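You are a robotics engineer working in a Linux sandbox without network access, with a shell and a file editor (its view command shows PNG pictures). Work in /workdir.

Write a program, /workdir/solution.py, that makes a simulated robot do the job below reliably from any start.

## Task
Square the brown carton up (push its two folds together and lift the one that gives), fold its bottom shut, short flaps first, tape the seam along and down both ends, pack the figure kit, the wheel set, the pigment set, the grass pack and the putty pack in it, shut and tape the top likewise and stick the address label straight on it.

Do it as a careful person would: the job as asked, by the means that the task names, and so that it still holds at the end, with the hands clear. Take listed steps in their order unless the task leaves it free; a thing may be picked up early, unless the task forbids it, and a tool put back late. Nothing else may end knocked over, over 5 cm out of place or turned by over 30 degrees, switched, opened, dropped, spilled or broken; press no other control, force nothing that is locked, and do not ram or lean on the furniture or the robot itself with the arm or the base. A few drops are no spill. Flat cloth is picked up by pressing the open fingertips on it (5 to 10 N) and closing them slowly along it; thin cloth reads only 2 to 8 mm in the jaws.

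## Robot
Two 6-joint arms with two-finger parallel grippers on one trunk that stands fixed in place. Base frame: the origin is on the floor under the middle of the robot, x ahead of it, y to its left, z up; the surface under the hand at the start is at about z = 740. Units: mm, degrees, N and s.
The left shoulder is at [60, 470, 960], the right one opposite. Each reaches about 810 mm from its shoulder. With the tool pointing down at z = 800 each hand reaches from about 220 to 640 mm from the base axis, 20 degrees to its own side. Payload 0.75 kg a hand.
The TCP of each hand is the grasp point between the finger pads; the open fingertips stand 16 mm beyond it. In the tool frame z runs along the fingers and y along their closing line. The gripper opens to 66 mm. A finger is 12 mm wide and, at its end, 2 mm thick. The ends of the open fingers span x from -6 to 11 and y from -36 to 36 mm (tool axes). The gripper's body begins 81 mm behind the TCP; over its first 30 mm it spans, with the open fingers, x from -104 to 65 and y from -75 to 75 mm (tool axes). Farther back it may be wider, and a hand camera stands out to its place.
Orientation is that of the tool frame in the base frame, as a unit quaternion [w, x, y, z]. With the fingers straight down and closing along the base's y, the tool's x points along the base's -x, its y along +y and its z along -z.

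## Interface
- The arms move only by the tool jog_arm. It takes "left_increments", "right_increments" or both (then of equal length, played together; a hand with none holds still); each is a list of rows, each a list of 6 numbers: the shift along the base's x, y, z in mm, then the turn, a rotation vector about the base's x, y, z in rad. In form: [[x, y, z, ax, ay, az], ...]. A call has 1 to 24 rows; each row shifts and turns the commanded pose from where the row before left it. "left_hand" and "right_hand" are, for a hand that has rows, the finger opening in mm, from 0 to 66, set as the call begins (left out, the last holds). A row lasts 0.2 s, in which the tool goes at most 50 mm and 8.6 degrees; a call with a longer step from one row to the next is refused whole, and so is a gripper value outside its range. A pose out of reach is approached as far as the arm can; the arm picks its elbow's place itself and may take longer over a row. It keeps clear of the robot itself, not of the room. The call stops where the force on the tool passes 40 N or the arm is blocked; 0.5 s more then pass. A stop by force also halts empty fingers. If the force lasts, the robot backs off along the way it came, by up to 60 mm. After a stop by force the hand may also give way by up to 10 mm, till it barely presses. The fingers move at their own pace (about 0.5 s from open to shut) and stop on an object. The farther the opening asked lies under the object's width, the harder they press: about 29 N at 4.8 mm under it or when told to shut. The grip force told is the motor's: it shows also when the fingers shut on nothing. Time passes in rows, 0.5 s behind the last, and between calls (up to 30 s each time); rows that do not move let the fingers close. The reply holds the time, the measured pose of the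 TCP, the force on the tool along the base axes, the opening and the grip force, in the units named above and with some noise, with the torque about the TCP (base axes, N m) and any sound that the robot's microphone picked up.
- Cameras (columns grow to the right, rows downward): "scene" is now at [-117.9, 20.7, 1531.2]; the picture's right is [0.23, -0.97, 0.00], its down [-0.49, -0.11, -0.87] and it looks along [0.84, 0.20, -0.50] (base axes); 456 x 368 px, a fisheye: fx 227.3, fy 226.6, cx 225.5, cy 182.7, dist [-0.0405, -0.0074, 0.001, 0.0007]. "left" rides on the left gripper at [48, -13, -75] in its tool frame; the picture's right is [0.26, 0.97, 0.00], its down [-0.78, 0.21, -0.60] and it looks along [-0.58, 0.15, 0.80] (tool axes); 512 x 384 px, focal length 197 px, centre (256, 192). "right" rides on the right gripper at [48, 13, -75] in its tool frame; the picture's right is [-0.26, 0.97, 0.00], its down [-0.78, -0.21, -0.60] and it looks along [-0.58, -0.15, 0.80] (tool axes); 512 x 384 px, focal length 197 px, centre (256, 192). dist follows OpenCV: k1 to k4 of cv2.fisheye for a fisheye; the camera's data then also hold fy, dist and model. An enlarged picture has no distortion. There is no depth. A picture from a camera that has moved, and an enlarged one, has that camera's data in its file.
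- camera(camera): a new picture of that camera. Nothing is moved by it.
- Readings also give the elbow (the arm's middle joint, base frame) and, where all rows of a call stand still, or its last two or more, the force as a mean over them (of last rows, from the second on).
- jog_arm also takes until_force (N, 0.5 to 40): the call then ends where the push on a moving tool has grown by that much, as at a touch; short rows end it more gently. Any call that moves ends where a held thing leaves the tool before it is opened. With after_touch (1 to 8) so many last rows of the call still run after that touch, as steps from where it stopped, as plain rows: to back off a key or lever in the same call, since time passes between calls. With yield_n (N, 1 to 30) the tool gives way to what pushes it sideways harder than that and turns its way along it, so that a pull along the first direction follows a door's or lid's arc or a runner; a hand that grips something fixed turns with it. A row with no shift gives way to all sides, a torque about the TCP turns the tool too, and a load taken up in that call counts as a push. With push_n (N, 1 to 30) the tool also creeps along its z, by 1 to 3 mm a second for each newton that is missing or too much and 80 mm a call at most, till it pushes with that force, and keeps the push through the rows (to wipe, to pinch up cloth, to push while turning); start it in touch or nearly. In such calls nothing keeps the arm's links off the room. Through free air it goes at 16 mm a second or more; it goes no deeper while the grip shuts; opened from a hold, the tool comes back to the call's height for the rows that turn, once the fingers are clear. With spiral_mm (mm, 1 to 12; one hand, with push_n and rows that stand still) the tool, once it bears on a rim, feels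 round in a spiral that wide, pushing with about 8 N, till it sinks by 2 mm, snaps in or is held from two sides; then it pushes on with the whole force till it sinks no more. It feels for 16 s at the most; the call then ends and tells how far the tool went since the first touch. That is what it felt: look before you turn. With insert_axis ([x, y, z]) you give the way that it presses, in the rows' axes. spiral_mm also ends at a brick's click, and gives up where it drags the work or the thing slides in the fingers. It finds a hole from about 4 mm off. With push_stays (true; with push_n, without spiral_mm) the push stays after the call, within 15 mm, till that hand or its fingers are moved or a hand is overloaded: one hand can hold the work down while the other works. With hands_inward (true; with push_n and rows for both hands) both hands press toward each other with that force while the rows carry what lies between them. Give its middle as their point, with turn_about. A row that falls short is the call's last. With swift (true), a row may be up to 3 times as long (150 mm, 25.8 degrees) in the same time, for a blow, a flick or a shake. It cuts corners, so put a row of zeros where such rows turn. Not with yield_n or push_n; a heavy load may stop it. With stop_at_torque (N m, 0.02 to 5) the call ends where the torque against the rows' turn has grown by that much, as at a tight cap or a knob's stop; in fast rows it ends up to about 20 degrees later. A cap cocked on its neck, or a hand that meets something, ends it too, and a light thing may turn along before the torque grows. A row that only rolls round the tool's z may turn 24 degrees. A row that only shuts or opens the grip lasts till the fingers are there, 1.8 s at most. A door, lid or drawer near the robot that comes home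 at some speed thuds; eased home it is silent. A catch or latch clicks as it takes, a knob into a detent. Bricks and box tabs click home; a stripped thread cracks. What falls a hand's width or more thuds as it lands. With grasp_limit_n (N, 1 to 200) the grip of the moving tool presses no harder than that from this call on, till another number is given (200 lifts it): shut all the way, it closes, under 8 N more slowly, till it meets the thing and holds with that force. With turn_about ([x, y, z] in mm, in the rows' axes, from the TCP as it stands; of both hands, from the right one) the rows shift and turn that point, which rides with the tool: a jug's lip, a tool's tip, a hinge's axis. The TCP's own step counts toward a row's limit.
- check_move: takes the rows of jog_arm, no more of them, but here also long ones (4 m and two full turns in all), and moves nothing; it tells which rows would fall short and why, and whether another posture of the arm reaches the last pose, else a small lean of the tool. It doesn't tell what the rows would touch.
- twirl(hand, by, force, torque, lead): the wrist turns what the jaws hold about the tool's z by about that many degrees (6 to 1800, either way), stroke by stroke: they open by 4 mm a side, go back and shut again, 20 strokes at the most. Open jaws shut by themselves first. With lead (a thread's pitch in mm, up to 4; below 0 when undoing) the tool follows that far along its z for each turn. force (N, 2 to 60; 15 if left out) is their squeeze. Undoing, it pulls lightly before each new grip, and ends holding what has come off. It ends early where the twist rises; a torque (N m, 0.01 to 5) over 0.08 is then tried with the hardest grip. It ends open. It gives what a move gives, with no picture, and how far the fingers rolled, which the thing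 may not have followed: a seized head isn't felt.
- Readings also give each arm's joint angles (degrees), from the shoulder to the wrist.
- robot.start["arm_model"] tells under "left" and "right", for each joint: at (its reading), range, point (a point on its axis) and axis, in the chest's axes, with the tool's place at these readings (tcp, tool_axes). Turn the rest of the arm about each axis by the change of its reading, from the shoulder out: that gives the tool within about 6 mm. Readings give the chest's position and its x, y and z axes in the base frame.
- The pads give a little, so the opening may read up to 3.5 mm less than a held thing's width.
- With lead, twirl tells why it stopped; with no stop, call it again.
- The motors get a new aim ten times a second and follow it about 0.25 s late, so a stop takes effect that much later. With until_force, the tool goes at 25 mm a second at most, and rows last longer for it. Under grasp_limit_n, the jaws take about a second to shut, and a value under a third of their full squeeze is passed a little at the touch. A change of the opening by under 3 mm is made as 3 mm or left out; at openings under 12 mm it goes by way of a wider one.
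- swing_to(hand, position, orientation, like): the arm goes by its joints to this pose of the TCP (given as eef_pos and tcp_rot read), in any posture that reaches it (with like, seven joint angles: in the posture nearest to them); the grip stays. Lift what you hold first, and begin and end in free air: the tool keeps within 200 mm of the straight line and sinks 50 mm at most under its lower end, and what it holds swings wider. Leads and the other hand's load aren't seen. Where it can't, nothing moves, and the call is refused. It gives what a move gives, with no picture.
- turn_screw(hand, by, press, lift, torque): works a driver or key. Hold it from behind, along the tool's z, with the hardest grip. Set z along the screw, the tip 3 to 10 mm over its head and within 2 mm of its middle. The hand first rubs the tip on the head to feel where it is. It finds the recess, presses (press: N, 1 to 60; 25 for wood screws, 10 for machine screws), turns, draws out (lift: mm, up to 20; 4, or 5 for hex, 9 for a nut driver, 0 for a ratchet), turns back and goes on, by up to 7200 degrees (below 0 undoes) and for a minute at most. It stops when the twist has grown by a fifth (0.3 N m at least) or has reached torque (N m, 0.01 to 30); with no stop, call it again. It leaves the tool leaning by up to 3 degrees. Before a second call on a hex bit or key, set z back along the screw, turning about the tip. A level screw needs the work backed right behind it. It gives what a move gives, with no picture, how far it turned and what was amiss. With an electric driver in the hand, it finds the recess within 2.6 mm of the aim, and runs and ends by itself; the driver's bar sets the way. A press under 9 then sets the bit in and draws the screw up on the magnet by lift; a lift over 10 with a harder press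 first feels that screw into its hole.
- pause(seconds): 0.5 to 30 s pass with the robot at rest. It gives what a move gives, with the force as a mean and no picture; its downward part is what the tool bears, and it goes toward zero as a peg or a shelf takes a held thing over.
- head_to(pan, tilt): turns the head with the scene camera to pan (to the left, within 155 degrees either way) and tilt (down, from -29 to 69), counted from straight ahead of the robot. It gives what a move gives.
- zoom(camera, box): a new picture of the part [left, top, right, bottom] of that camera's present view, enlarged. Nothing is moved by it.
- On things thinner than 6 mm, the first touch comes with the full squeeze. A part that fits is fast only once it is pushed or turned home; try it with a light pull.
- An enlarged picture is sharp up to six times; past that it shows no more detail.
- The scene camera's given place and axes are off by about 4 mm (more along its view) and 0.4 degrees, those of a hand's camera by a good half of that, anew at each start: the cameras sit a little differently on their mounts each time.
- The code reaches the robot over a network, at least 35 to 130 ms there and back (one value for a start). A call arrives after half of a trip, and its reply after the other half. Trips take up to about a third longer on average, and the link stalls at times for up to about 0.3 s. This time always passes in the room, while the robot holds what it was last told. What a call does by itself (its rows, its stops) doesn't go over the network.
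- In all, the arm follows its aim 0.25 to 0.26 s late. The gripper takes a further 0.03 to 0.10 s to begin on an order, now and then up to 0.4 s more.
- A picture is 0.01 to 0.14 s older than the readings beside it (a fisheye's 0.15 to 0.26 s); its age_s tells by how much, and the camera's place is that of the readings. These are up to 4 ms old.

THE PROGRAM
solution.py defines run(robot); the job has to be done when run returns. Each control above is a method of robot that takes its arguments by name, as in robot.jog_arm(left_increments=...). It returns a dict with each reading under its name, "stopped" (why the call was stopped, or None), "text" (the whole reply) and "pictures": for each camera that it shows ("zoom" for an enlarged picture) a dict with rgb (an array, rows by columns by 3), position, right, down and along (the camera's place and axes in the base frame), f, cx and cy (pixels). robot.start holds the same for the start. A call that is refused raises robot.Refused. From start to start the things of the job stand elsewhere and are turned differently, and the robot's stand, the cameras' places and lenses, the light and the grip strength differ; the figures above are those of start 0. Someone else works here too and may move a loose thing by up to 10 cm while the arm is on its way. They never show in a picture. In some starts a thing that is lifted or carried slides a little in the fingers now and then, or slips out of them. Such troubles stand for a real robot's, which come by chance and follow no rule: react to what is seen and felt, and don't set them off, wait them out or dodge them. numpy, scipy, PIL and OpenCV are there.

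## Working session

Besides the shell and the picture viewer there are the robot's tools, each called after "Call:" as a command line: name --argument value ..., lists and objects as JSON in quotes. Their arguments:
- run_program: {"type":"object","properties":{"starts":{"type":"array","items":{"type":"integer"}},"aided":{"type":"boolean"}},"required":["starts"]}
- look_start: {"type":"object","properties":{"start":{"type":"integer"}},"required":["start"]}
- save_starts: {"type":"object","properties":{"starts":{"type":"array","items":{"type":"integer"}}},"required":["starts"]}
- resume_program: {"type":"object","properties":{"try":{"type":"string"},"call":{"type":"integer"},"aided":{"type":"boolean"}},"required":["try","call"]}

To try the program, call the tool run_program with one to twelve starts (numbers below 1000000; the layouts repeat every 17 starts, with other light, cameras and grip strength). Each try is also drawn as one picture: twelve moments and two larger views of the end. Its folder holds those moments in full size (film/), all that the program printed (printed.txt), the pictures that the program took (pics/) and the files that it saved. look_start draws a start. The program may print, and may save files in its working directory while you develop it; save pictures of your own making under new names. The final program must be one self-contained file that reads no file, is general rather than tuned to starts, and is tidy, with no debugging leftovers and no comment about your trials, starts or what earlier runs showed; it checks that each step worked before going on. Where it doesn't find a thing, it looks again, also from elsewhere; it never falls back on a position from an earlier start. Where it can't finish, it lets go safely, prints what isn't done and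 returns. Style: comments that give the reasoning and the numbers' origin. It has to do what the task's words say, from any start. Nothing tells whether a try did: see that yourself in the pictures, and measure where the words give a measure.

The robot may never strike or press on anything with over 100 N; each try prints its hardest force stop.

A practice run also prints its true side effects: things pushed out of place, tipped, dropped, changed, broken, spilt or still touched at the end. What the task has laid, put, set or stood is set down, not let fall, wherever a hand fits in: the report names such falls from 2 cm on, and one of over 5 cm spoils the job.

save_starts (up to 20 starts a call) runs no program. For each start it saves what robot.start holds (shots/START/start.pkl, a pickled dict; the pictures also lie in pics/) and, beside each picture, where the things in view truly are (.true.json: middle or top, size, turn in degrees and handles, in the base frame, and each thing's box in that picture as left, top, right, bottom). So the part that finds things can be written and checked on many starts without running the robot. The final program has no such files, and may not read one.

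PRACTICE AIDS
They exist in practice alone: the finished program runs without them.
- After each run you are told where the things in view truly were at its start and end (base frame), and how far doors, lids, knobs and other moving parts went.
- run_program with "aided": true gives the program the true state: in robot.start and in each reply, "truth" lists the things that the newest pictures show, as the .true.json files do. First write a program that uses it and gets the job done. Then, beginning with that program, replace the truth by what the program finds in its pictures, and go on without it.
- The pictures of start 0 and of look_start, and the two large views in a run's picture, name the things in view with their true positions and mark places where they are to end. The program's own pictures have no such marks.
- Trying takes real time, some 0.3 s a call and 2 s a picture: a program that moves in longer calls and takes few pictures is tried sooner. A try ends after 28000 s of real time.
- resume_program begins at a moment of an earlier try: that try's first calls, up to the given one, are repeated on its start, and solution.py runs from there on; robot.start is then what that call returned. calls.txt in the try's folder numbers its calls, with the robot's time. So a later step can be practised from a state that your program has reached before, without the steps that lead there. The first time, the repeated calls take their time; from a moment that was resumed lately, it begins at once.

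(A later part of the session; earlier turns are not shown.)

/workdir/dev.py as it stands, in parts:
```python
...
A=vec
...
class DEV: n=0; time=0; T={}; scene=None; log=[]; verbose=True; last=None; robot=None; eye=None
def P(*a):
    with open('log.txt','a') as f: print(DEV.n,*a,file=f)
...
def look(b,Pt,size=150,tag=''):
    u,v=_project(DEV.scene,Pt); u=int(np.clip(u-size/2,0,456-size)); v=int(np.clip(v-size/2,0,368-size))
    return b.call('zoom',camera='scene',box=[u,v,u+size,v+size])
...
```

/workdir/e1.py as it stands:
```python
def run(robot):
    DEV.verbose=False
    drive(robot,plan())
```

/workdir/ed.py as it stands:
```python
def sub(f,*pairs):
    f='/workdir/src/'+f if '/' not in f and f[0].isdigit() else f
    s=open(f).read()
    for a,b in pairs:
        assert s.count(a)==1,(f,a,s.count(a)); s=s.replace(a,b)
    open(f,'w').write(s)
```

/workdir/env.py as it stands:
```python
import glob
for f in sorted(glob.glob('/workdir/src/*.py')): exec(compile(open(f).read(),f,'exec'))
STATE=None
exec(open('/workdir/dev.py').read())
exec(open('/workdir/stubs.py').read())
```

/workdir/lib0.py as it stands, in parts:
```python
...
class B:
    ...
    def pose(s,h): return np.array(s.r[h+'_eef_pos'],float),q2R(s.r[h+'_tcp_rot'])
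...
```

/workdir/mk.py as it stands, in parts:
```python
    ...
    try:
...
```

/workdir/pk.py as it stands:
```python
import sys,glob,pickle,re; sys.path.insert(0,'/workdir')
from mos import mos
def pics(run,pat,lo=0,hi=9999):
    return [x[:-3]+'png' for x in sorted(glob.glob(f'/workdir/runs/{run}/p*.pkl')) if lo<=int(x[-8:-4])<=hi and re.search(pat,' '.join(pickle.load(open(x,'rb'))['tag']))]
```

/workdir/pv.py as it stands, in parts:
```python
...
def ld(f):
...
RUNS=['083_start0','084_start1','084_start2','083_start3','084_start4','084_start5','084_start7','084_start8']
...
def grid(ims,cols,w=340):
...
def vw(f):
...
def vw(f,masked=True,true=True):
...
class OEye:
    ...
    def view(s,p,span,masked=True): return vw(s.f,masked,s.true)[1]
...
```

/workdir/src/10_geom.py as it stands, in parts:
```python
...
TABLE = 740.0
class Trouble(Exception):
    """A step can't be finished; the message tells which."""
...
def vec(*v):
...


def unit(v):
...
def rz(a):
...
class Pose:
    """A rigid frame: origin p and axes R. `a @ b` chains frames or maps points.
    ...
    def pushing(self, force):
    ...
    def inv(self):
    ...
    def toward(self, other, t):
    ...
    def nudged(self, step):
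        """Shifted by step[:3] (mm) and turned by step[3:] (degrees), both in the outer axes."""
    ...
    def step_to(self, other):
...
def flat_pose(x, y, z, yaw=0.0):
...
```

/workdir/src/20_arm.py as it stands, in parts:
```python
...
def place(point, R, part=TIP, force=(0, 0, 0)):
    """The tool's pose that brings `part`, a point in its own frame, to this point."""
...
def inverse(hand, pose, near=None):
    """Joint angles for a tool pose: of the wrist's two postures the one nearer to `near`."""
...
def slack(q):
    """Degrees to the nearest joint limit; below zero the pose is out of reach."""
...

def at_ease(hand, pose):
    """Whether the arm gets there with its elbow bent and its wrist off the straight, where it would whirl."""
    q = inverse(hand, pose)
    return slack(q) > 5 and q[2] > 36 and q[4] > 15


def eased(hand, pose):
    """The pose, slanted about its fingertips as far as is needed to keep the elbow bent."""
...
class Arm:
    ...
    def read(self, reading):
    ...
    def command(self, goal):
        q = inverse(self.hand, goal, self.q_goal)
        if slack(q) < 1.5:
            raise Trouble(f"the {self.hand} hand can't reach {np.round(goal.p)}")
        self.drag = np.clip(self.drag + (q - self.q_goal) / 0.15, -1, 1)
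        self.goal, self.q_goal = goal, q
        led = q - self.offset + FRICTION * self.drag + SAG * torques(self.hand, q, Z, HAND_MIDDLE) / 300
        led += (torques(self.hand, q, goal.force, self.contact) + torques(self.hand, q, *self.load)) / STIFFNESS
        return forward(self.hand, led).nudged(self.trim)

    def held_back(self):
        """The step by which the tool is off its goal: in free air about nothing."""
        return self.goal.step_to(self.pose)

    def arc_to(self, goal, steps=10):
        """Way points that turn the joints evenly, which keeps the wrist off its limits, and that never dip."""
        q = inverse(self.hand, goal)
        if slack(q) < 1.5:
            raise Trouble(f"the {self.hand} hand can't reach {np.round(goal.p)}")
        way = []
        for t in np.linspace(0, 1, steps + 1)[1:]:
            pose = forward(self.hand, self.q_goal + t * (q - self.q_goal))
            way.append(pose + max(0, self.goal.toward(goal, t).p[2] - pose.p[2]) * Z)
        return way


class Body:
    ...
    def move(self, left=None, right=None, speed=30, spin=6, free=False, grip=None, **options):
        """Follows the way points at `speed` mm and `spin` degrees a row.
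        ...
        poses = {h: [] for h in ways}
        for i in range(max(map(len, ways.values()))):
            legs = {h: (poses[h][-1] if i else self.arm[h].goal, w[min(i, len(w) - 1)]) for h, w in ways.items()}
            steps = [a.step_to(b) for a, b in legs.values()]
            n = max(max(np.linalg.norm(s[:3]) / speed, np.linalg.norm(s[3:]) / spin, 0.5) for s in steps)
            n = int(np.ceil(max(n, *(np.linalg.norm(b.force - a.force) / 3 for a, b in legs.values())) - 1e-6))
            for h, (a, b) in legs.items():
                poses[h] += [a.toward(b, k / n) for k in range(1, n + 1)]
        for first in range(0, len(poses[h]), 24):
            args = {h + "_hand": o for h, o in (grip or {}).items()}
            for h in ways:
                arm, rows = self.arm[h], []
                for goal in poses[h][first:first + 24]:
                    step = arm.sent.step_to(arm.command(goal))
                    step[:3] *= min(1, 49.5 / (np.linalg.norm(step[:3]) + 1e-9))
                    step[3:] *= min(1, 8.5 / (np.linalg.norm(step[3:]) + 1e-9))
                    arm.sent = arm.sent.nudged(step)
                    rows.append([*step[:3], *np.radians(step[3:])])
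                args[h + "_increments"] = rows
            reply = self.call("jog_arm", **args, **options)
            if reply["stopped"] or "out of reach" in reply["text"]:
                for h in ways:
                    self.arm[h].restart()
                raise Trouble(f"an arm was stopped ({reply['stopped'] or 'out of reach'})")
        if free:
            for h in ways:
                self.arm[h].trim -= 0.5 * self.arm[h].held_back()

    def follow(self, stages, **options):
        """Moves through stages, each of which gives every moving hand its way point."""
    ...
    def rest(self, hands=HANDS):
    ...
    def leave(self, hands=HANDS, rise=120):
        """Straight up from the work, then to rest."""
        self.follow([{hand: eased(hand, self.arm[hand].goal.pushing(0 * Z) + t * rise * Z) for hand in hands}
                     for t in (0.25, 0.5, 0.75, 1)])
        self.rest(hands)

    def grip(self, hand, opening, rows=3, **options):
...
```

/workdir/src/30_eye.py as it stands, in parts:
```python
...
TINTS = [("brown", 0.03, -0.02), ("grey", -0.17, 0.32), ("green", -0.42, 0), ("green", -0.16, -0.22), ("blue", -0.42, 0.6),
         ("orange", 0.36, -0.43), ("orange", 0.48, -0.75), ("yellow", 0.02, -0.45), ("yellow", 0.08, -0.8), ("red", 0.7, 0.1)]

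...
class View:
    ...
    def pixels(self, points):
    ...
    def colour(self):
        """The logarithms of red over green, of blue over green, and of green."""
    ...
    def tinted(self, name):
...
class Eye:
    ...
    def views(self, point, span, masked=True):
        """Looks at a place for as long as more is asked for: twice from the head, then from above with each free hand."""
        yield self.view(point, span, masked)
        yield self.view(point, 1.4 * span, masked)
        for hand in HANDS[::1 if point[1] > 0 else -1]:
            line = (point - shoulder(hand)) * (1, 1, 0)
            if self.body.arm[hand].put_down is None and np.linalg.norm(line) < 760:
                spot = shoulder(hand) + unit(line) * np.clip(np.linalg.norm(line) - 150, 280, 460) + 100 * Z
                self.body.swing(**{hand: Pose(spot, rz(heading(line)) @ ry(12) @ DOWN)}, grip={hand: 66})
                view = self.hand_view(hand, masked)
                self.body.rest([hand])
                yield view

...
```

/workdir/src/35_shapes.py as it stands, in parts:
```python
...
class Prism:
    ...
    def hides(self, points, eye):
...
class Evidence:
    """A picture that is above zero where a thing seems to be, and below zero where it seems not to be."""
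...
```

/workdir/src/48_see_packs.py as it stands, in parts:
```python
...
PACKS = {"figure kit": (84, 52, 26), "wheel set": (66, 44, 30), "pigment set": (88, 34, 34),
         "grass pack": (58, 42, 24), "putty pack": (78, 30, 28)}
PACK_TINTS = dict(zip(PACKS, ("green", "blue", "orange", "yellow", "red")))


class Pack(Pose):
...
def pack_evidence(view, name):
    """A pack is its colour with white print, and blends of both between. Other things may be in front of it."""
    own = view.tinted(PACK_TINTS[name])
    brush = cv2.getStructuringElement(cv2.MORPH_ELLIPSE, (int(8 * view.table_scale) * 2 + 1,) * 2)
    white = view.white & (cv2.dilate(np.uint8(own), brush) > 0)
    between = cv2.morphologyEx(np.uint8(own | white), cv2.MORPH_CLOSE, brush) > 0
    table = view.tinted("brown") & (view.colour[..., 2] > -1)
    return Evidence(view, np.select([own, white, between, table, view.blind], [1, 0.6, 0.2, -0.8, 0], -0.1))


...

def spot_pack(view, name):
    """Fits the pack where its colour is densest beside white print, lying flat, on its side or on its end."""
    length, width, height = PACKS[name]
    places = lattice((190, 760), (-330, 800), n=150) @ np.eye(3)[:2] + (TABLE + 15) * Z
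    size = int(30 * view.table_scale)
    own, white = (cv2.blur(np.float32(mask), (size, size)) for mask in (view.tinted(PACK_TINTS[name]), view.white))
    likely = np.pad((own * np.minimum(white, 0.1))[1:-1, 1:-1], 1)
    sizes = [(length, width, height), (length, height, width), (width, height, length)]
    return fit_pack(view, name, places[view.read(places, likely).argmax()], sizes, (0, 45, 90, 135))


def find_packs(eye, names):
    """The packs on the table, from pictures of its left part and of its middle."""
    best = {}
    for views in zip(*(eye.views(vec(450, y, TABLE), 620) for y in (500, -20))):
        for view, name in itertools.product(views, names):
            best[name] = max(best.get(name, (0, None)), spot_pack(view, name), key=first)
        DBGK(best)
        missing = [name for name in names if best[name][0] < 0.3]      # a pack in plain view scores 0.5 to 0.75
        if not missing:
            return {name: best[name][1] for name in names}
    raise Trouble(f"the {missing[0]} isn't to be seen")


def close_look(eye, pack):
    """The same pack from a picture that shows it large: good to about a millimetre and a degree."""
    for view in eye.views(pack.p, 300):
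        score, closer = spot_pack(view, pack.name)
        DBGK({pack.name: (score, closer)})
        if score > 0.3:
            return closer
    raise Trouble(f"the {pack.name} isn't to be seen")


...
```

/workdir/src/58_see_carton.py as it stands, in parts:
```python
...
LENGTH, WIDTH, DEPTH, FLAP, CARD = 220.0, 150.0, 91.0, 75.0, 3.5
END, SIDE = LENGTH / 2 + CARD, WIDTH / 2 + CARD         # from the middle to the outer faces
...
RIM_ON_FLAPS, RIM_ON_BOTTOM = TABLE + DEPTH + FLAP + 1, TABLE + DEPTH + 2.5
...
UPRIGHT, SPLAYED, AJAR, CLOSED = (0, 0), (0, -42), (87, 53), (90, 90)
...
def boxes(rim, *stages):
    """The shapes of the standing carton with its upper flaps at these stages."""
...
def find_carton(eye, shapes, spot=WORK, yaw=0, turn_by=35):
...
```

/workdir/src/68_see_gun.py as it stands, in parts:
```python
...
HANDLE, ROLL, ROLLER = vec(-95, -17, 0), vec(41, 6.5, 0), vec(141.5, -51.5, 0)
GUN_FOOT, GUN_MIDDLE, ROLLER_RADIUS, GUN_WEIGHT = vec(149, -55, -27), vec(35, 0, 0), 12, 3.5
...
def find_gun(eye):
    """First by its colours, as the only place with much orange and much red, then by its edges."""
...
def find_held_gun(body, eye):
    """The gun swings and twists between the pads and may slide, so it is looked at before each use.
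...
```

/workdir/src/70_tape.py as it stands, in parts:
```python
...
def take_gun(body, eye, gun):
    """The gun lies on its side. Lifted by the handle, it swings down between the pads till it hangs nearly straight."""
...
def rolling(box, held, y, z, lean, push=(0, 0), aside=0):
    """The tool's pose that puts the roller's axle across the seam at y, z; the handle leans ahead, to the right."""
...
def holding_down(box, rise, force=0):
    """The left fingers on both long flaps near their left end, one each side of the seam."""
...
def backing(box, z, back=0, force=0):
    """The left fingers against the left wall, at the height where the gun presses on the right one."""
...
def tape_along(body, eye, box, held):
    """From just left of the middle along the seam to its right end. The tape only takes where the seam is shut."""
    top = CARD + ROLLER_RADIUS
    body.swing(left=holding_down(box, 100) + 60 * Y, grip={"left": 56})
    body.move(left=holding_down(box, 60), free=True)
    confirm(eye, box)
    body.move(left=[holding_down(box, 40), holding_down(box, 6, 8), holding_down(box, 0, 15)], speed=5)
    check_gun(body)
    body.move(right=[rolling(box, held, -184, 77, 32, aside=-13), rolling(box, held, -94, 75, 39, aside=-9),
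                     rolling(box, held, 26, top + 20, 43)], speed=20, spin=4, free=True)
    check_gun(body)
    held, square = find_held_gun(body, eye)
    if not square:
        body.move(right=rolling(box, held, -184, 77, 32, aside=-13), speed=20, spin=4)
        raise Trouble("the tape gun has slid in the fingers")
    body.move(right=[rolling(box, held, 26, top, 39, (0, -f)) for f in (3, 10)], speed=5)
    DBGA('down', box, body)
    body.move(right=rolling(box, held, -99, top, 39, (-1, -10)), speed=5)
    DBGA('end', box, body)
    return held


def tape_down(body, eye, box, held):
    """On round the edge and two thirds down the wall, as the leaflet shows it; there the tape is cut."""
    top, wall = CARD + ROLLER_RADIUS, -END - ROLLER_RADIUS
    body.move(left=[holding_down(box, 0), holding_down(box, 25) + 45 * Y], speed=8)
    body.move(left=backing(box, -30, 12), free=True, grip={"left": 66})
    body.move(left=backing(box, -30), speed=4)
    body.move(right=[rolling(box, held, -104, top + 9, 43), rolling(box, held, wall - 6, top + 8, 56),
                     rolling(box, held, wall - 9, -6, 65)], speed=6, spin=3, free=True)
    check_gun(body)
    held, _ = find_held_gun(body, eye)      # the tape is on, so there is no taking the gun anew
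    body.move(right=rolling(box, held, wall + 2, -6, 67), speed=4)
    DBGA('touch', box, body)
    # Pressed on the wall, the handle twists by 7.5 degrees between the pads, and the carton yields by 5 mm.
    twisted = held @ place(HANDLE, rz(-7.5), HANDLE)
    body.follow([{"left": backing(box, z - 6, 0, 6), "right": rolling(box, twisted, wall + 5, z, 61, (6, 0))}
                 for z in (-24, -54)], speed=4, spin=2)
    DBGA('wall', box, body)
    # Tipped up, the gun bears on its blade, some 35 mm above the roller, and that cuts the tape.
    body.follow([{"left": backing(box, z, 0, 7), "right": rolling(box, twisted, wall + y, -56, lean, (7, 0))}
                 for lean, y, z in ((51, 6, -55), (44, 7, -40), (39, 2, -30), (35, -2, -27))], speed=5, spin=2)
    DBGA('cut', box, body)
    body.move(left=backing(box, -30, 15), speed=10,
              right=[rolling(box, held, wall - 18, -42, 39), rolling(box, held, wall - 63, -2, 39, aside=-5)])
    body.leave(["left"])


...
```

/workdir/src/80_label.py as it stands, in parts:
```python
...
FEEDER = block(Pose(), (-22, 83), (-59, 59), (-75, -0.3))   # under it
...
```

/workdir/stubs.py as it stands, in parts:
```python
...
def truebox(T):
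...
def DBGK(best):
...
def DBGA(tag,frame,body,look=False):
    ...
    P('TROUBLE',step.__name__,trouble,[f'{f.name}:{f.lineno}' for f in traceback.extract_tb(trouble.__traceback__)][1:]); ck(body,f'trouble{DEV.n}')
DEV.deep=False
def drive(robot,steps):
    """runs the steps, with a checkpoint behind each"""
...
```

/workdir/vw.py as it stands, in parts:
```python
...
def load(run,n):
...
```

View /workdir/v/a.png

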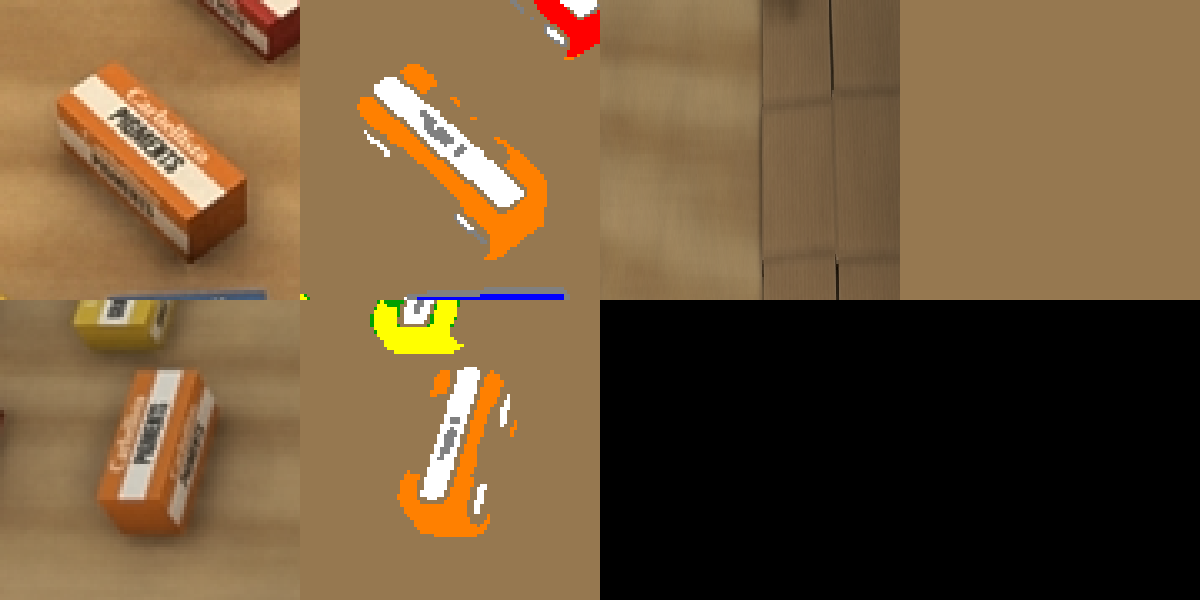

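```bash
cd /workdir && cat > t.py <<'E'
exec(open('pv.py').read())
import glob,sys
from multiprocessing import Pool
runs=RUNS+['087_start0','087_start1','090_start1','090_start2','090_start3','090_start4']
fs=[]
for r in runs:
    a=pics(r,'find_packs'); a=[f for f in a if 'hand_view' not in ' '.join(ld(f)['tag'])]
    fs+=a[:4]+a[-6::1]+a[len(a)//2:len(a)//2+2]
fs=sorted(set(fs)); print(len(fs))
old=list(TINTS)
def ev2(view,name):
    own = view.tinted(PACK_TINTS[name])
    brush = cv2.getStructuringElement(cv2.MORPH_ELLIPSE, (int(8 * view.table_scale) * 2 + 1,) * 2)
    near = cv2.dilate(np.uint8(own), brush) > 0
    white = (view.white | view.tinted("pink") & (name=="pigment set" or name=="putty pack")) & near
    between = cv2.morphologyEx(np.uint8(own | white), cv2.MORPH_CLOSE, brush) > 0
    table = view.tinted("brown") & (view.colour[..., 2] > -1)
    return Evidence(view, np.select([own, white, between, table, view.blind], [1, 0.6, 0.2, -0.8, 0], -0.1))
ev1=pack_evidence
def one(f):
    global pack_evidence
    out=[]
    for var in (0,1):
        TINTS[:]=old+([('pink',0.18,-0.02)] if var else []); pack_evidence=ev2 if var else ev1
        k,v=vw(f,true=False)
        for n in PACKS:
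            s,p=spot_pack(v,n); t=k['T'].get(n)
            ok=t is not None and np.hypot(*(p.p-t['centre'])[:2])<25
            px=v.pixels(vec(*t['centre'])) if t else None
            inview=t is not None and (px>25).all() and (px<np.array(v.rgb.shape[1::-1])-25).all() and not (t['centre'][0]<420 and abs(t['centre'][1]-25)<100 and int(f[-8:-4])>400)
            out.append((var,n,f,s,ok,inview,p.size==PACKS[n],p.p[:2].round()))
    return out
with Pool(2) as pool: R=sum(pool.map(one,fs),[])
pickle.dump(R,open('v/R.pkl','wb'))
for n in PACKS:
    for var in(0,1):
        r=[x for x in R if x[0]==var and x[1]==n]
        t=sorted(x[3] for x in r if x[4] and x[5]); fl=sorted((round(x[3],2),tuple(x[7]),x[2][-22:-4]) for x in r if not x[4])
        print(n,var,len(t),np.round(t[:5],2).tolist(),round(np.median(t),2),'missed',sum(x[5] and not x[4] for x in r),'wrong size',sum(x[4] and x[5] and not x[6] for x in r),'false',[(float(a),[int(c) for c in b],f) for a,b,f in fl[-2:]])
E
OMP_NUM_THREADS=1 python3 t.py
```

```text
152
figure kit 0 75 [0.22, 0.22, 0.23, 0.24, 0.29] 0.51 missed 5 wrong size 4 false [(0.1, [199, -340], 's/090_start3/p0269'), (0.21, [222, 0], 's/083_start3/p0095')]
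figure kit 1 75 [0.22, 0.22, 0.23, 0.24, 0.29] 0.51 missed 5 wrong size 4 false [(0.1, [199, -340], 's/090_start3/p0269'), (0.21, [222, 0], 's/083_start3/p0095')]
wheel set 0 90 [0.25, 0.26, 0.27, 0.27, 0.29] 0.59 missed 0 wrong size 0 false [(0.06, [194, -240], 's/090_start4/p0523'), (0.07, [186, -341], 's/090_start3/p0164')]
wheel set 1 90 [0.26, 0.26, 0.27, 0.27, 0.29] 0.59 missed 0 wrong size 0 false [(0.06, [194, -240], 's/090_start4/p0523'), (0.07, [186, -341], 's/090_start3/p0164')]
pigment set 0 86 [-0.2, -0.19, -0.19, -0.19, -0.17] 0.15 missed 14 wrong size 0 false [(0.12, [382, 98], 's/084_start8/p0074'), (0.16, [408, 160], 's/090_start1/p0044')]
pigment set 1 92 [-0.03, 0.03, 0.03, 0.09, 0.11] 0.35 missed 8 wrong size 0 false [(0.22, [406, 1], 's/084_start5/p0485'), (0.27, [376, 25], 's/084_start5/p0510')]
grass pack 0 107 [-0.07, -0.06, -0.04, 0.03, 0.07] 0.26 missed 0 wrong size 7 false [(0.05, [195, -314], 's/090_start3/p0164'), (0.29, [392, 53], 's/084_start5/p0510')]
grass pack 1 107 [-0.07, -0.05, -0.04, 0.03, 0.07] 0.26 missed 0 wrong size 8 false [(0.04, [195, -314], 's/090_start3/p0269'), (0.05, [195, -314], 's/090_start3/p0164')]
putty pack 0 118 [-0.23, -0.21, -0.05, -0.04, -0.03] 0.33 missed 0 wrong size 15 false [(0.32, [658, -4], 's/087_start0/p0527'), (0.33, [657, -4], 's/087_start0/p0142')]
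putty pack 1 118 [0.15, 0.16, 0.25, 0.25, 0.25] 0.53 missed 0 wrong size 0 false [(0.33, [658, -4], 's/087_start0/p0477'), (0.33, [658, -4], 's/087_start0/p0502')]
```

```bash
cd /workdir && cat > t2.py <<'E'
exec(open('pv.py').read())
R=pickle.load(open('v/R.pkl','rb'))
ims=[]
def crop(f,pt):
    k,v=vw(f,true=False); c=v.pixels(pt).astype(int)
    return cv2.resize(cv2.getRectSubPix(v.rgb,(100,100),(float(c[0]),float(c[1]))),(200,200))
for n in PACKS:
    r=[x for x in R if x[0]==1 and x[1]==n]
    seen=set(); o=[]
    for x in sorted((x for x in r if x[5]),key=lambda x:x[3]*x[4]):
        key=x[2].split('/')[-2]
        if key in seen: continue
        seen.add(key); o.append(x)
    for x in o[:6]:
        im=crop(x[2],vec(*ld(x[2])['T'][n]['centre'])); cv2.putText(im,f"{x[2][-20:-4]} {x[3]:.2f}{'' if x[4] else 'X'}",(2,12),0,.42,(255,255,255)); ims.append(im)
grid(ims,6,200)
E
python3 t2.py
```

```text
(no output)
```

View /workdir/v/a.png

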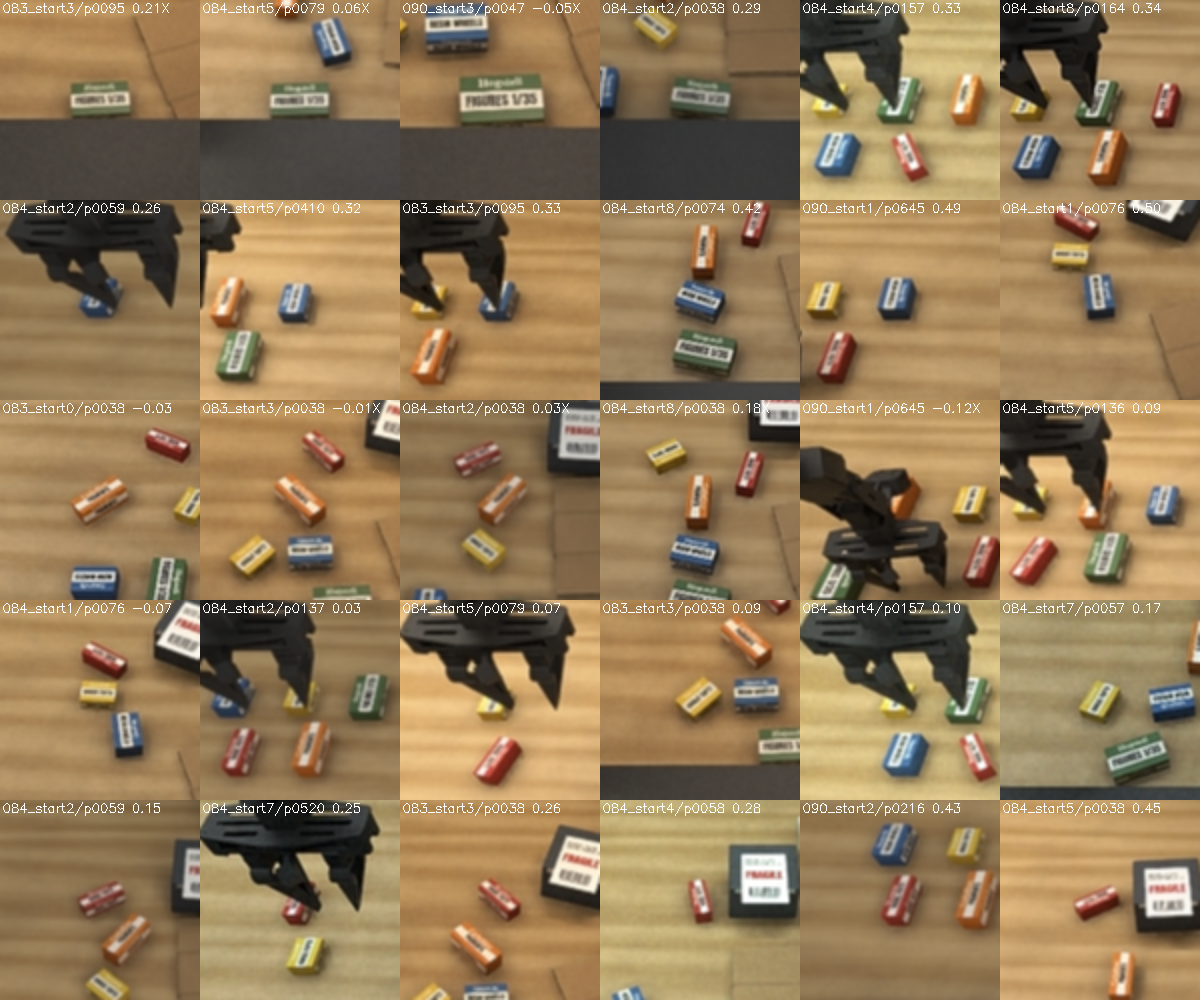

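```bash
cd /workdir && cat ed.py && cat > t2.py <<'E'
from ed import sub
sub('30_eye.py',('("yellow", 0.08, -0.8), ("red", 0.7, 0.1)]','("yellow", 0.08, -0.8), ("red", 0.7, 0.1),\n         ("pink", 0.18, -0.02)]'))
sub('48_see_packs.py',
('''    white = view.white & (cv2.dilate(np.uint8(own), brush) > 0)
''','''    white = view.white | view.tinted("pink") & (PACK_TINTS[name] in ("orange", "red"))
    white &= cv2.dilate(np.uint8(own), brush) > 0
'''),
('def spot_pack(view, name):','def spot_pack(eye, view, name):'),
('''+ (TABLE + 15) * Z
''','''+ (TABLE + 15) * Z
    places = places[~FEEDER.hides(eye.feeder.inv() @ places, eye.feeder.inv() @ view.camera.p)]     # the label has red print
'''),
('''def find_packs(eye, names):
    """The packs on the table, from pictures of its left part and of its middle."""
    best = {}
    for views in zip(*(eye.views(vec(450, y, TABLE), 620) for y in (500, -20))):
        for view, name in itertools.product(views, names):
            best[name] = max(best.get(name, (0, None)), spot_pack(view, name), key=first)
        DBGK(best)
        missing = [name for name in names if best[name][0] < 0.3]      # a pack in plain view scores 0.5 to 0.75
        if not missing:
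            return {name: best[name][1] for name in names}
    raise Trouble(f"the {missing[0]} isn't to be seen")
''','''def table_views(eye):
    """Ever more pictures of the table: two wide ones, then closer ones, in which print blurs less, then the hands'."""
    halves = [vec(450, y, TABLE) for y in (500, -20)]
    yield [eye.view(half, 620) for half in halves]
    yield [eye.view(vec(x, y, TABLE), 380) for x in (330, 560) for y in (-130, 110, 350, 590)]
    for half in halves:
        yield list(eye.from_above(half))


def find_packs(eye, names):
    best = dict.fromkeys(names, (0, None))
    for views in table_views(eye):
        for view, name in itertools.product(views, [name for name in names if best[name][0] < PACK_SEEN]):
            best[name] = max(best[name], spot_pack(eye, view, name), key=first)
        DBGK(best)
        missing = [name for name in names if best[name][0] < PACK_SEEN]
        if not missing:
            return {name: best[name][1] for name in names}
    raise Trouble(f"the {missing[0]} isn't to be seen")
'''),
('''        score, closer = spot_pack(view, pack.name)''','''        score, closer = spot_pack(eye, view, pack.name)'''),
('if score > 0.3:','if score > PACK_SEEN:'),
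('''"yellow", "red")))
''','''"yellow", "red")))
PACK_SEEN = 0.28        # a pack in plain view scores 0.4 to 0.75, anything else 0.15 at most
'''))
sub('30_eye.py',('''        yield self.view(point, 1.4 * span, masked)
        for hand''','''        yield self.view(point, 1.4 * span, masked)
        yield from self.from_above(point, masked)

    def from_above(self, point, masked=True):
        for hand'''))
sub('20_arm.py',('''            for h in ways:
                arm, rows = self.arm[h], []
                for goal in poses[h][first:first + 24]:
                    step = arm.sent.step_to(arm.command(goal))
                    step[:3] *= min(1, 49.5 / (np.linalg.norm(step[:3]) + 1e-9))
                    step[3:] *= min(1, 8.5 / (np.linalg.norm(step[3:]) + 1e-9))
                    arm.sent = arm.sent.nudged(step)
                    rows.append([*step[:3], *np.radians(step[3:])])
                args[h + "_increments"] = rows
''','''            args |= {h + "_increments": [self.arm[h].row_to(goal) for goal in poses[h][first:first + 24]] for h in ways}
'''),
('''        for first in range(0, len(poses[h]), 24):
''','''        for h in ways:      # nothing moves unless all of it is within reach
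            q = self.arm[h].q_goal
            for goal in poses[h]:
                q = joints_for(h, goal, q)
        for first in range(0, len(poses[h]), 24):
'''),
('''        q = inverse(self.hand, goal, self.q_goal)
        if slack(q) < 1.5:
            raise Trouble(f"the {self.hand} hand can't reach {np.round(goal.p)}")
''','''        q = inverse(self.hand, goal, self.q_goal)
'''),
('''        q = inverse(self.hand, goal)
        if slack(q) < 1.5:
            raise Trouble(f"the {self.hand} hand can't reach {np.round(goal.p)}")
        way = []
''','''        q, way = joints_for(self.hand, goal), []
'''),
('''def at_ease(hand, pose):''','''def joints_for(hand, pose, near=None):
    q = inverse(hand, pose, near)
    if slack(q) < 1.5:
        raise Trouble(f"the {hand} hand can't reach {np.round(pose.p)}")
    return q


def at_ease(hand, pose):'''),
('''    def held_back(self):''','''    def row_to(self, goal):
        """The row of jog_arm that leads to this goal, kept within a row's limits."""
        step = self.sent.step_to(self.command(goal))
        step[:3] *= min(1, 49.5 / (np.linalg.norm(step[:3]) + 1e-9))
        step[3:] *= min(1, 8.5 / (np.linalg.norm(step[3:]) + 1e-9))
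        self.sent = self.sent.nudged(step)
        return [*step[:3], *np.radians(step[3:])]

    def held_back(self):'''),
('''        """Straight up from the work, then to rest."""
        self.follow([{hand: eased(hand, self.arm[hand].goal.pushing(0 * Z) + t * rise * Z) for hand in hands}
                     for t in (0.25, 0.5, 0.75, 1)])
        self.rest(hands)
''','''        """Straight up from the work, as far as each hand can, then to rest."""
        ways = {}
        for hand in hands:
            start = self.arm[hand].goal.pushing(0 * Z)
            way = (eased(hand, start + t * rise * Z) for t in (0.25, 0.5, 0.75, 1))
            ways[hand] = list(itertools.takewhile(lambda pose: slack(inverse(hand, pose)) > 3, way)) or None
        if any(ways.values()):
            self.move(**ways)
        self.rest(hands)
'''))
E
python3 t2.py; cat > e2.py <<'E'
def where(b,box,tag):
    look(b,b.arm['right'].pose@vec(-50,0,110),170)
    t=DEV.T['red tape gun']; a=b.arm['right']; c=A(*t['centre']); d=unit(c-A(*t['handles'][0])); z=unit(np.cross(d,a.pose.R[:,1]))
    G=Pose(c,np.column_stack([d,np.cross(z,d),z])@rz(-10.6)); p,yaw=truebox(DEV.T); C=flat_pose(p[0],p[1],box.p[2],yaw)
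    rel=a.pose.inv()@G
    P('W',tag,'true',C.inv()@(G@vec(143,-45.5,0)),'twist %.1f'%np.degrees(np.arcsin(rel.R[1,0])),'box',(box.p-p)[:2],DEV.T['brown carton']['tilt'],'F',a.force.round())
def exp(body,eye):
    box=find_carton(eye,boxes(RIM_ON_FLAPS,AJAR,CLOSED)); gun=find_gun(eye); held=take_gun(body,eye,gun)
    held=tape_along(body,eye,box,held); top,wall=CARD+ROLLER_RADIUS,-END-ROLLER_RADIUS
    where(body,box,-99)
    for y in(-102,-105,-108,-111):
        body.move(right=rolling(box,held,y,top,39,(-1,-10)),speed=5); where(body,box,y)
    body.move(left=[holding_down(box, 0), holding_down(box, 25) + 45 * Y], speed=8)
    body.move(left=backing(box, -30, 12), free=True, grip={"left": 66})
    body.move(left=backing(box, -30), speed=4)
    body.move(right=[rolling(box, held, -110, top + 9, 43), rolling(box, held, wall - 6, top + 8, 56),
                     rolling(box, held, wall - 9, -6, 65)], speed=6, spin=3, free=True)
    held,_=find_held_gun(body,eye); where(body,box,'free')
    a=rolling(box, held, wall + 2, -6, 67); body.move(right=a,speed=4); where(body,box,'touch')
    twisted = held @ place(HANDLE, rz(-7.5), HANDLE)
    la=backing(box,-30); b={"left": backing(box, -30, 0, 6), "right": rolling(box, twisted, wall + 5, -24, 61, (6, 0))}
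    for t in np.linspace(0,1,7)[1:]:
        body.move(la.toward(b['left'],t),a.toward(b['right'],t),speed=4,spin=2); where(body,box,'t%.2f'%t)
    for z in(-32,-40,-47,-54):
        body.move(backing(box,z-6,0,6),rolling(box, twisted, wall + 5, z, 61, (6, 0)),speed=4,spin=2); where(body,box,z)
def run(robot):
    DEV.verbose=False
    drive(robot,[exp])
E
python3 mk.py e2.py 090_start2 s04_fold_flaps
```

```text
def sub(f,*pairs):
    f='/workdir/src/'+f if '/' not in f and f[0].isdigit() else f
    s=open(f).read()
    for a,b in pairs:
        assert s.count(a)==1,(f,a,s.count(a)); s=s.replace(a,b)
    open(f,'w').write(s)
runs/090_start2/ck_s04_fold_flaps.pkl call 325
```

Call:
resume_program --try "090_start2" --call 325 --aided true

```text
start 2: the program ran to its end; ended at 787 s after 63 calls; force stops 0; side effects: show carton left is still touched; tape gun is still touched; picture: runs/091_start2/film.png
truly, at the start (base frame, mm): brown carton middle [418.0, -118.0, 742.0], turned -89.0 degrees; figure kit middle [249.0, 28.0, 753.0], turned -97.0 degrees; brown carton inside top [379.0, -119.0, 818.0], turned -89.0 degrees; wheel set middle [261.0, 178.0, 755.0], turned 179.0 degrees; pigment set middle [478.0, 79.0, 757.0], turned -35.0 degrees; grass pack middle [377.0, 104.0, 752.0], turned -131.0 degrees; putty pack middle [573.0, 128.0, 754.0], turned -58.0 degrees; address label middle [575.0, -58.0, 815.0], turned -94.0 degrees; brown carton back bottom flap middle [336.0, -269.0, 751.0], turned to 0.0 degrees (shut 90.0, open 0.0); brown carton back wall middle [420.0, -268.0, 751.0], turned to 178.0 degrees (shut 90.0, open 0.0); brown carton front bottom flap middle [335.0, -119.0, 742.0], turned to 0.0 degrees (shut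 90.0, open 0.0); brown carton left bottom flap middle [338.0, -84.0, 748.0], turned to 0.0 degrees (shut 90.0, open 0.0); brown carton left wall middle [418.0, -83.0, 748.0], turned to 2.0 degrees (shut 90.0, open 0.0); brown carton back top flap middle [504.0, -267.0, 751.0], turned to 0.0 degrees (shut 90.0, open 0.0); brown carton front top flap middle [502.0, -117.0, 742.0], turned to 0.0 degrees (shut 90.0, open 0.0); brown carton left top flap middle [498.0, -82.0, 748.0], turned to 0.0 degrees (shut 90.0, open 0.0)
truly, at the end (base frame, mm): brown carton middle [262.0, 19.0, 862.0], turned -86.0 degrees; figure kit middle [546.0, 372.0, 753.0], turned 17.0 degrees; brown carton inside top [339.0, 24.0, 901.0], turned -86.0 degrees; wheel set middle [540.0, 613.0, 755.0], turned 1.0 degrees; pigment set middle [424.0, 444.0, 757.0], turned 1.0 degrees; grass pack middle [540.0, 494.0, 752.0], turned 1.0 degrees; putty pack middle [425.0, 564.0, 754.0], turned 1.0 degrees; address label middle [575.0, -58.0, 815.0], turned -94.0 degrees; brown carton left wall middle [331.0, 136.0, 862.0], turned to 89.9 degrees (shut 90.0, open 0.0); brown carton left top flap middle [331.0, 136.0, 782.0], turned to 0.0 degrees (shut 90.0, open 0.0); brown carton left bottom flap middle [334.0, 98.0, 903.0], turned to 90.0 degrees (shut 90.0, open 0.0); red tape gun middle [351.0, -197.0, 959.0], turned 95.0 degrees; brown carton back bottom flap middle [378.0, 27.0, 907.0], turned to 90.3 degrees (shut 90.0, open 0.0); brown carton front bottom flap middle [300.0, 21.0, 907.0], turned to 90.2 degrees (shut 90.0, open 0.0); brown carton back wall middle [416.0, 30.0, 862.0], turned to 90.1 degrees (shut 90.0, open 0.0); brown carton back top flap middle [415.0, 30.0, 778.0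], turned to 0.7 degrees (shut 90.0, open 0.0)
truly, parts that move: brown carton back bottom flap turns from 90 (shut) to 0 (open) degrees: 0 at the start, -0.3 to 90.3 on the way, 90.3 at the end; brown carton back wall turns from 90 (shut) to 0 (open) degrees: 178 at the start, 47.5 to 178 on the way, 90.1 at the end; brown carton front bottom flap turns from 90 (shut) to 0 (open) degrees: 0 at the start, -0.4 to 90.3 on the way, 90.2 at the end; brown carton left bottom flap turns from 90 (shut) to 0 (open) degrees: 0 at the start, 0 to 136.8 on the way, 90 at the end; brown carton left wall turns from 90 (shut) to 0 (open) degrees: 2 at the start, 2 to 132.5 on the way, 89.9 at the end; brown carton back top flap turns from 90 (shut) to 0 (open) degrees: 0 at the start, -0.8 to 1.4 on the way, 0.7 at the end; brown carton front top flap turns from 90 (shut) to 0 (open) degrees: 0 at the start, 0 to 2.6 on the way, 1 at the end; brown carton left top flap turns from 90 (shut) to 0 (open) degrees: 0 at the start, 0 to 0 on the way, 0 at the end
```

```bash
cd /workdir && W=170 ./G 091 'W |>>|end|down|see|held'
```

```text
== 091_start2
326 see carton 0.22 (87, 53) [339. 23. 907.] 2.8 err [-0.1 -0.1] -0.2 bB=53.1 fB=53.2 lB=87.3 lw=90.1 rB=87.3
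328 see tape gun 0.20 flat [409. -463. 769.] -7.1 err [-7.6 2.2 0. ] 0.9 tilt 0
338 held 0.25 [-19.2 14.5 1. 0.5 0. 0. ] [-4.7 -0. 4.8]
346 held 0.24 [-19.2 14. 0. 1. 0. 0. ] [-3.2 -4.6 3.2]
347 >> heard: rip
347 down L [-1.1 89.7 4.3] e [-1.1 -0.4 1. ] F [-0. 1. 18.]
348 >> heard: rip, rip, rip
349 end L [-1.1 89.7 4.3] e [-1.1 -0.4 1. ] F [-1. 1. 17.]
350 W -99 true [3.1 -85.3 14.5] twist 3.1 box [-1.1 -0.1] 90 F [11. 6. 4.]
351 >> heard: rip
352 W -102 true [1.9 -88.2 14.5] twist 3.2 box [-1.1 -0.1] 90 F [11. 6. 4.]
354 W -105 true [2.7 -91.3 14.5] twist 3.2 box [-1.1 -0.1] 90 F [11. 6. 5.]
356 W -108 true [1.8 -91.2 15.4] twist 3.9 box [-1.1 -0.1] 90 F [11. 5. 4.]
358 W -111 true [2.5 -96.1 15. ] twist 3.6 box [-1.1 -0.1] 90 F [10. 6. 4.]
365 held 0.24 [-20. 14. -1. 0. -0.2 0. ] [0.1 -6.2 -0.1]
366 W free true [3. -130.4 -13.7] twist -1.5 box [-0. 1.6] 90 F [-0. 0. 0.]
368 W touch true [-2.1 -122. -16.5] twist -3.8 box [-0. 1.6] 90 F [-0. -1. 0.]
370 W t0.17 true [-7.9 -122.4 -25.1] twist -6.9 box [-0. 1.6] 90 F [1. -2. -1.]
372 W t0.33 true [-8. -122.4 -26.1] twist -6.9 box [-0. 1.6] 90 F [2. -5. -1.]
373 >> heard: rip
374 W t0.50 true [-5. -122.6 -26.1] twist -6.9 box [-0. 1.6] 90 F [-1. -6. -1.]
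376 W t0.67 true [-5.6 -122.7 -28.1] twist -7.4 box [-0. 1.6] 90 F [-2. -9. -1.]
378 W t0.83 true [-4.7 -122.1 -29.5] twist -7.5 box [-1. 1.6] 90 F [-0. -10. -2.]
380 W t1.00 true [-5.8 -122.3 -32.4] twist -9.0 box [-1. 1.6] 90 F [1. -11. 0.]
381 >> heard: rip
382 W -32 true [-6. -122.3 -38.4] twist -9.1 box [-0. -0.4] 90 F [1. -10. 0.]
384 W -40 true [-6.2 -123.3 -46.4] twist -9.2 box [-0. -1.4] 90 F [1. -9. 2.]
386 W -47 true [-5. -123.3 -53.4] twist -9.3 box [-0. -1.4] 90 F [1. -9. 2.]
388 W -54 true [-4.9 -120.8 -58.1] twist -8.5 box [-0. -1.4] 90 F [1. -9. 1.]
```

```bash
cd /workdir && cat > t2.py <<'E'
from ed import sub
sub('70_tape.py',
('''    body.move(right=rolling(box, held, -99, top, 39, (-1, -10)), speed=5)
    DBGA('end', box, body)
''','''    # The push twists the handle by 3 degrees between the pads, so the roller ends about 11 mm short of its aim.
    body.move(right=rolling(box, held, -END, top, 39, (-1, -10)), speed=5)
    DBGW(body, box, 'end')
'''),
('''[rolling(box, held, -104, top + 9, 43), rolling(box, held, wall - 6, top + 8, 56),
                     rolling(box, held, wall - 9, -6, 65)]''','''[rolling(box, held, -END, top + 9, 43), rolling(box, held, wall - 6, top + 8, 56),
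                     rolling(box, held, wall - 12, 0, 65)]'''),
('''    body.move(right=rolling(box, held, wall + 2, -6, 67), speed=4)
    DBGA('touch', box, body)
    # Pressed on the wall, the handle twists by 7.5 degrees between the pads, and the carton yields by 5 mm.
    twisted = held @ place(HANDLE, rz(-7.5), HANDLE)
    body.follow([{"left": backing(box, z - 6, 0, 6), "right": rolling(box, twisted, wall + 5, z, 61, (6, 0))}
                 for z in (-24, -54)], speed=4, spin=2)
    DBGA('wall', box, body)
''','''    # On the wall the handle twists the other way: by 5.5 degrees at a touch, by 7.5 under the push, when the carton also
    # yields by 5 mm. The push must come within 25 mm of the edge, or the tape tears there instead of going round.
    loose, twisted = (held @ place(HANDLE, rz(-twist), HANDLE) for twist in (5.5, 7.5))
    body.move(right=rolling(box, held, wall - 2, -7, 67), speed=4)
    DBGW(body, box, 'touch')
    body.move(right=rolling(box, loose, wall - 1, -11, 65), speed=4, spin=2)
    DBGW(body, box, 'loose')
    body.move(backing(box, -26, 0, 6), rolling(box, twisted, wall + 4, -9, 63, (6, 0)), speed=4, spin=2)
    DBGW(body, box, 'press')
    body.move(backing(box, -60, 0, 6), rolling(box, twisted, wall + 5, -54, 61, (6, 0)), speed=4, spin=2)
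    DBGW(body, box, 'wall')
'''),("    DBGA('down', box, body)\n",""),("    DBGA('cut', box, body)\n",""))
sub('/workdir/stubs.py',('DEV.deep=False','''def DBGW(b,box,tag):
    if not DEV.T: return
    look(b,b.arm['right'].pose@vec(-50,0,110),170)
    t=DEV.T['red tape gun']; a=b.arm['right']; c=A(*t['centre']); d=unit(c-A(*t['handles'][0])); z=unit(np.cross(d,a.pose.R[:,1]))
    G=Pose(c,np.column_stack([d,np.cross(z,d),z])@rz(-10.6)); p,yaw=truebox(DEV.T); C=flat_pose(p[0],p[1],box.p[2],yaw)
    P('W',tag,(C.inv()@(G@vec(143,-45.5,0))).round(),'tw %.1f'%np.degrees(np.arcsin((a.pose.inv()@G).R[1,0])),'F',a.force[1:].round())
DEV.deep=False'''))
E
python3 t2.py; python3 mk.py e1.py
```

```text
(no output)
```

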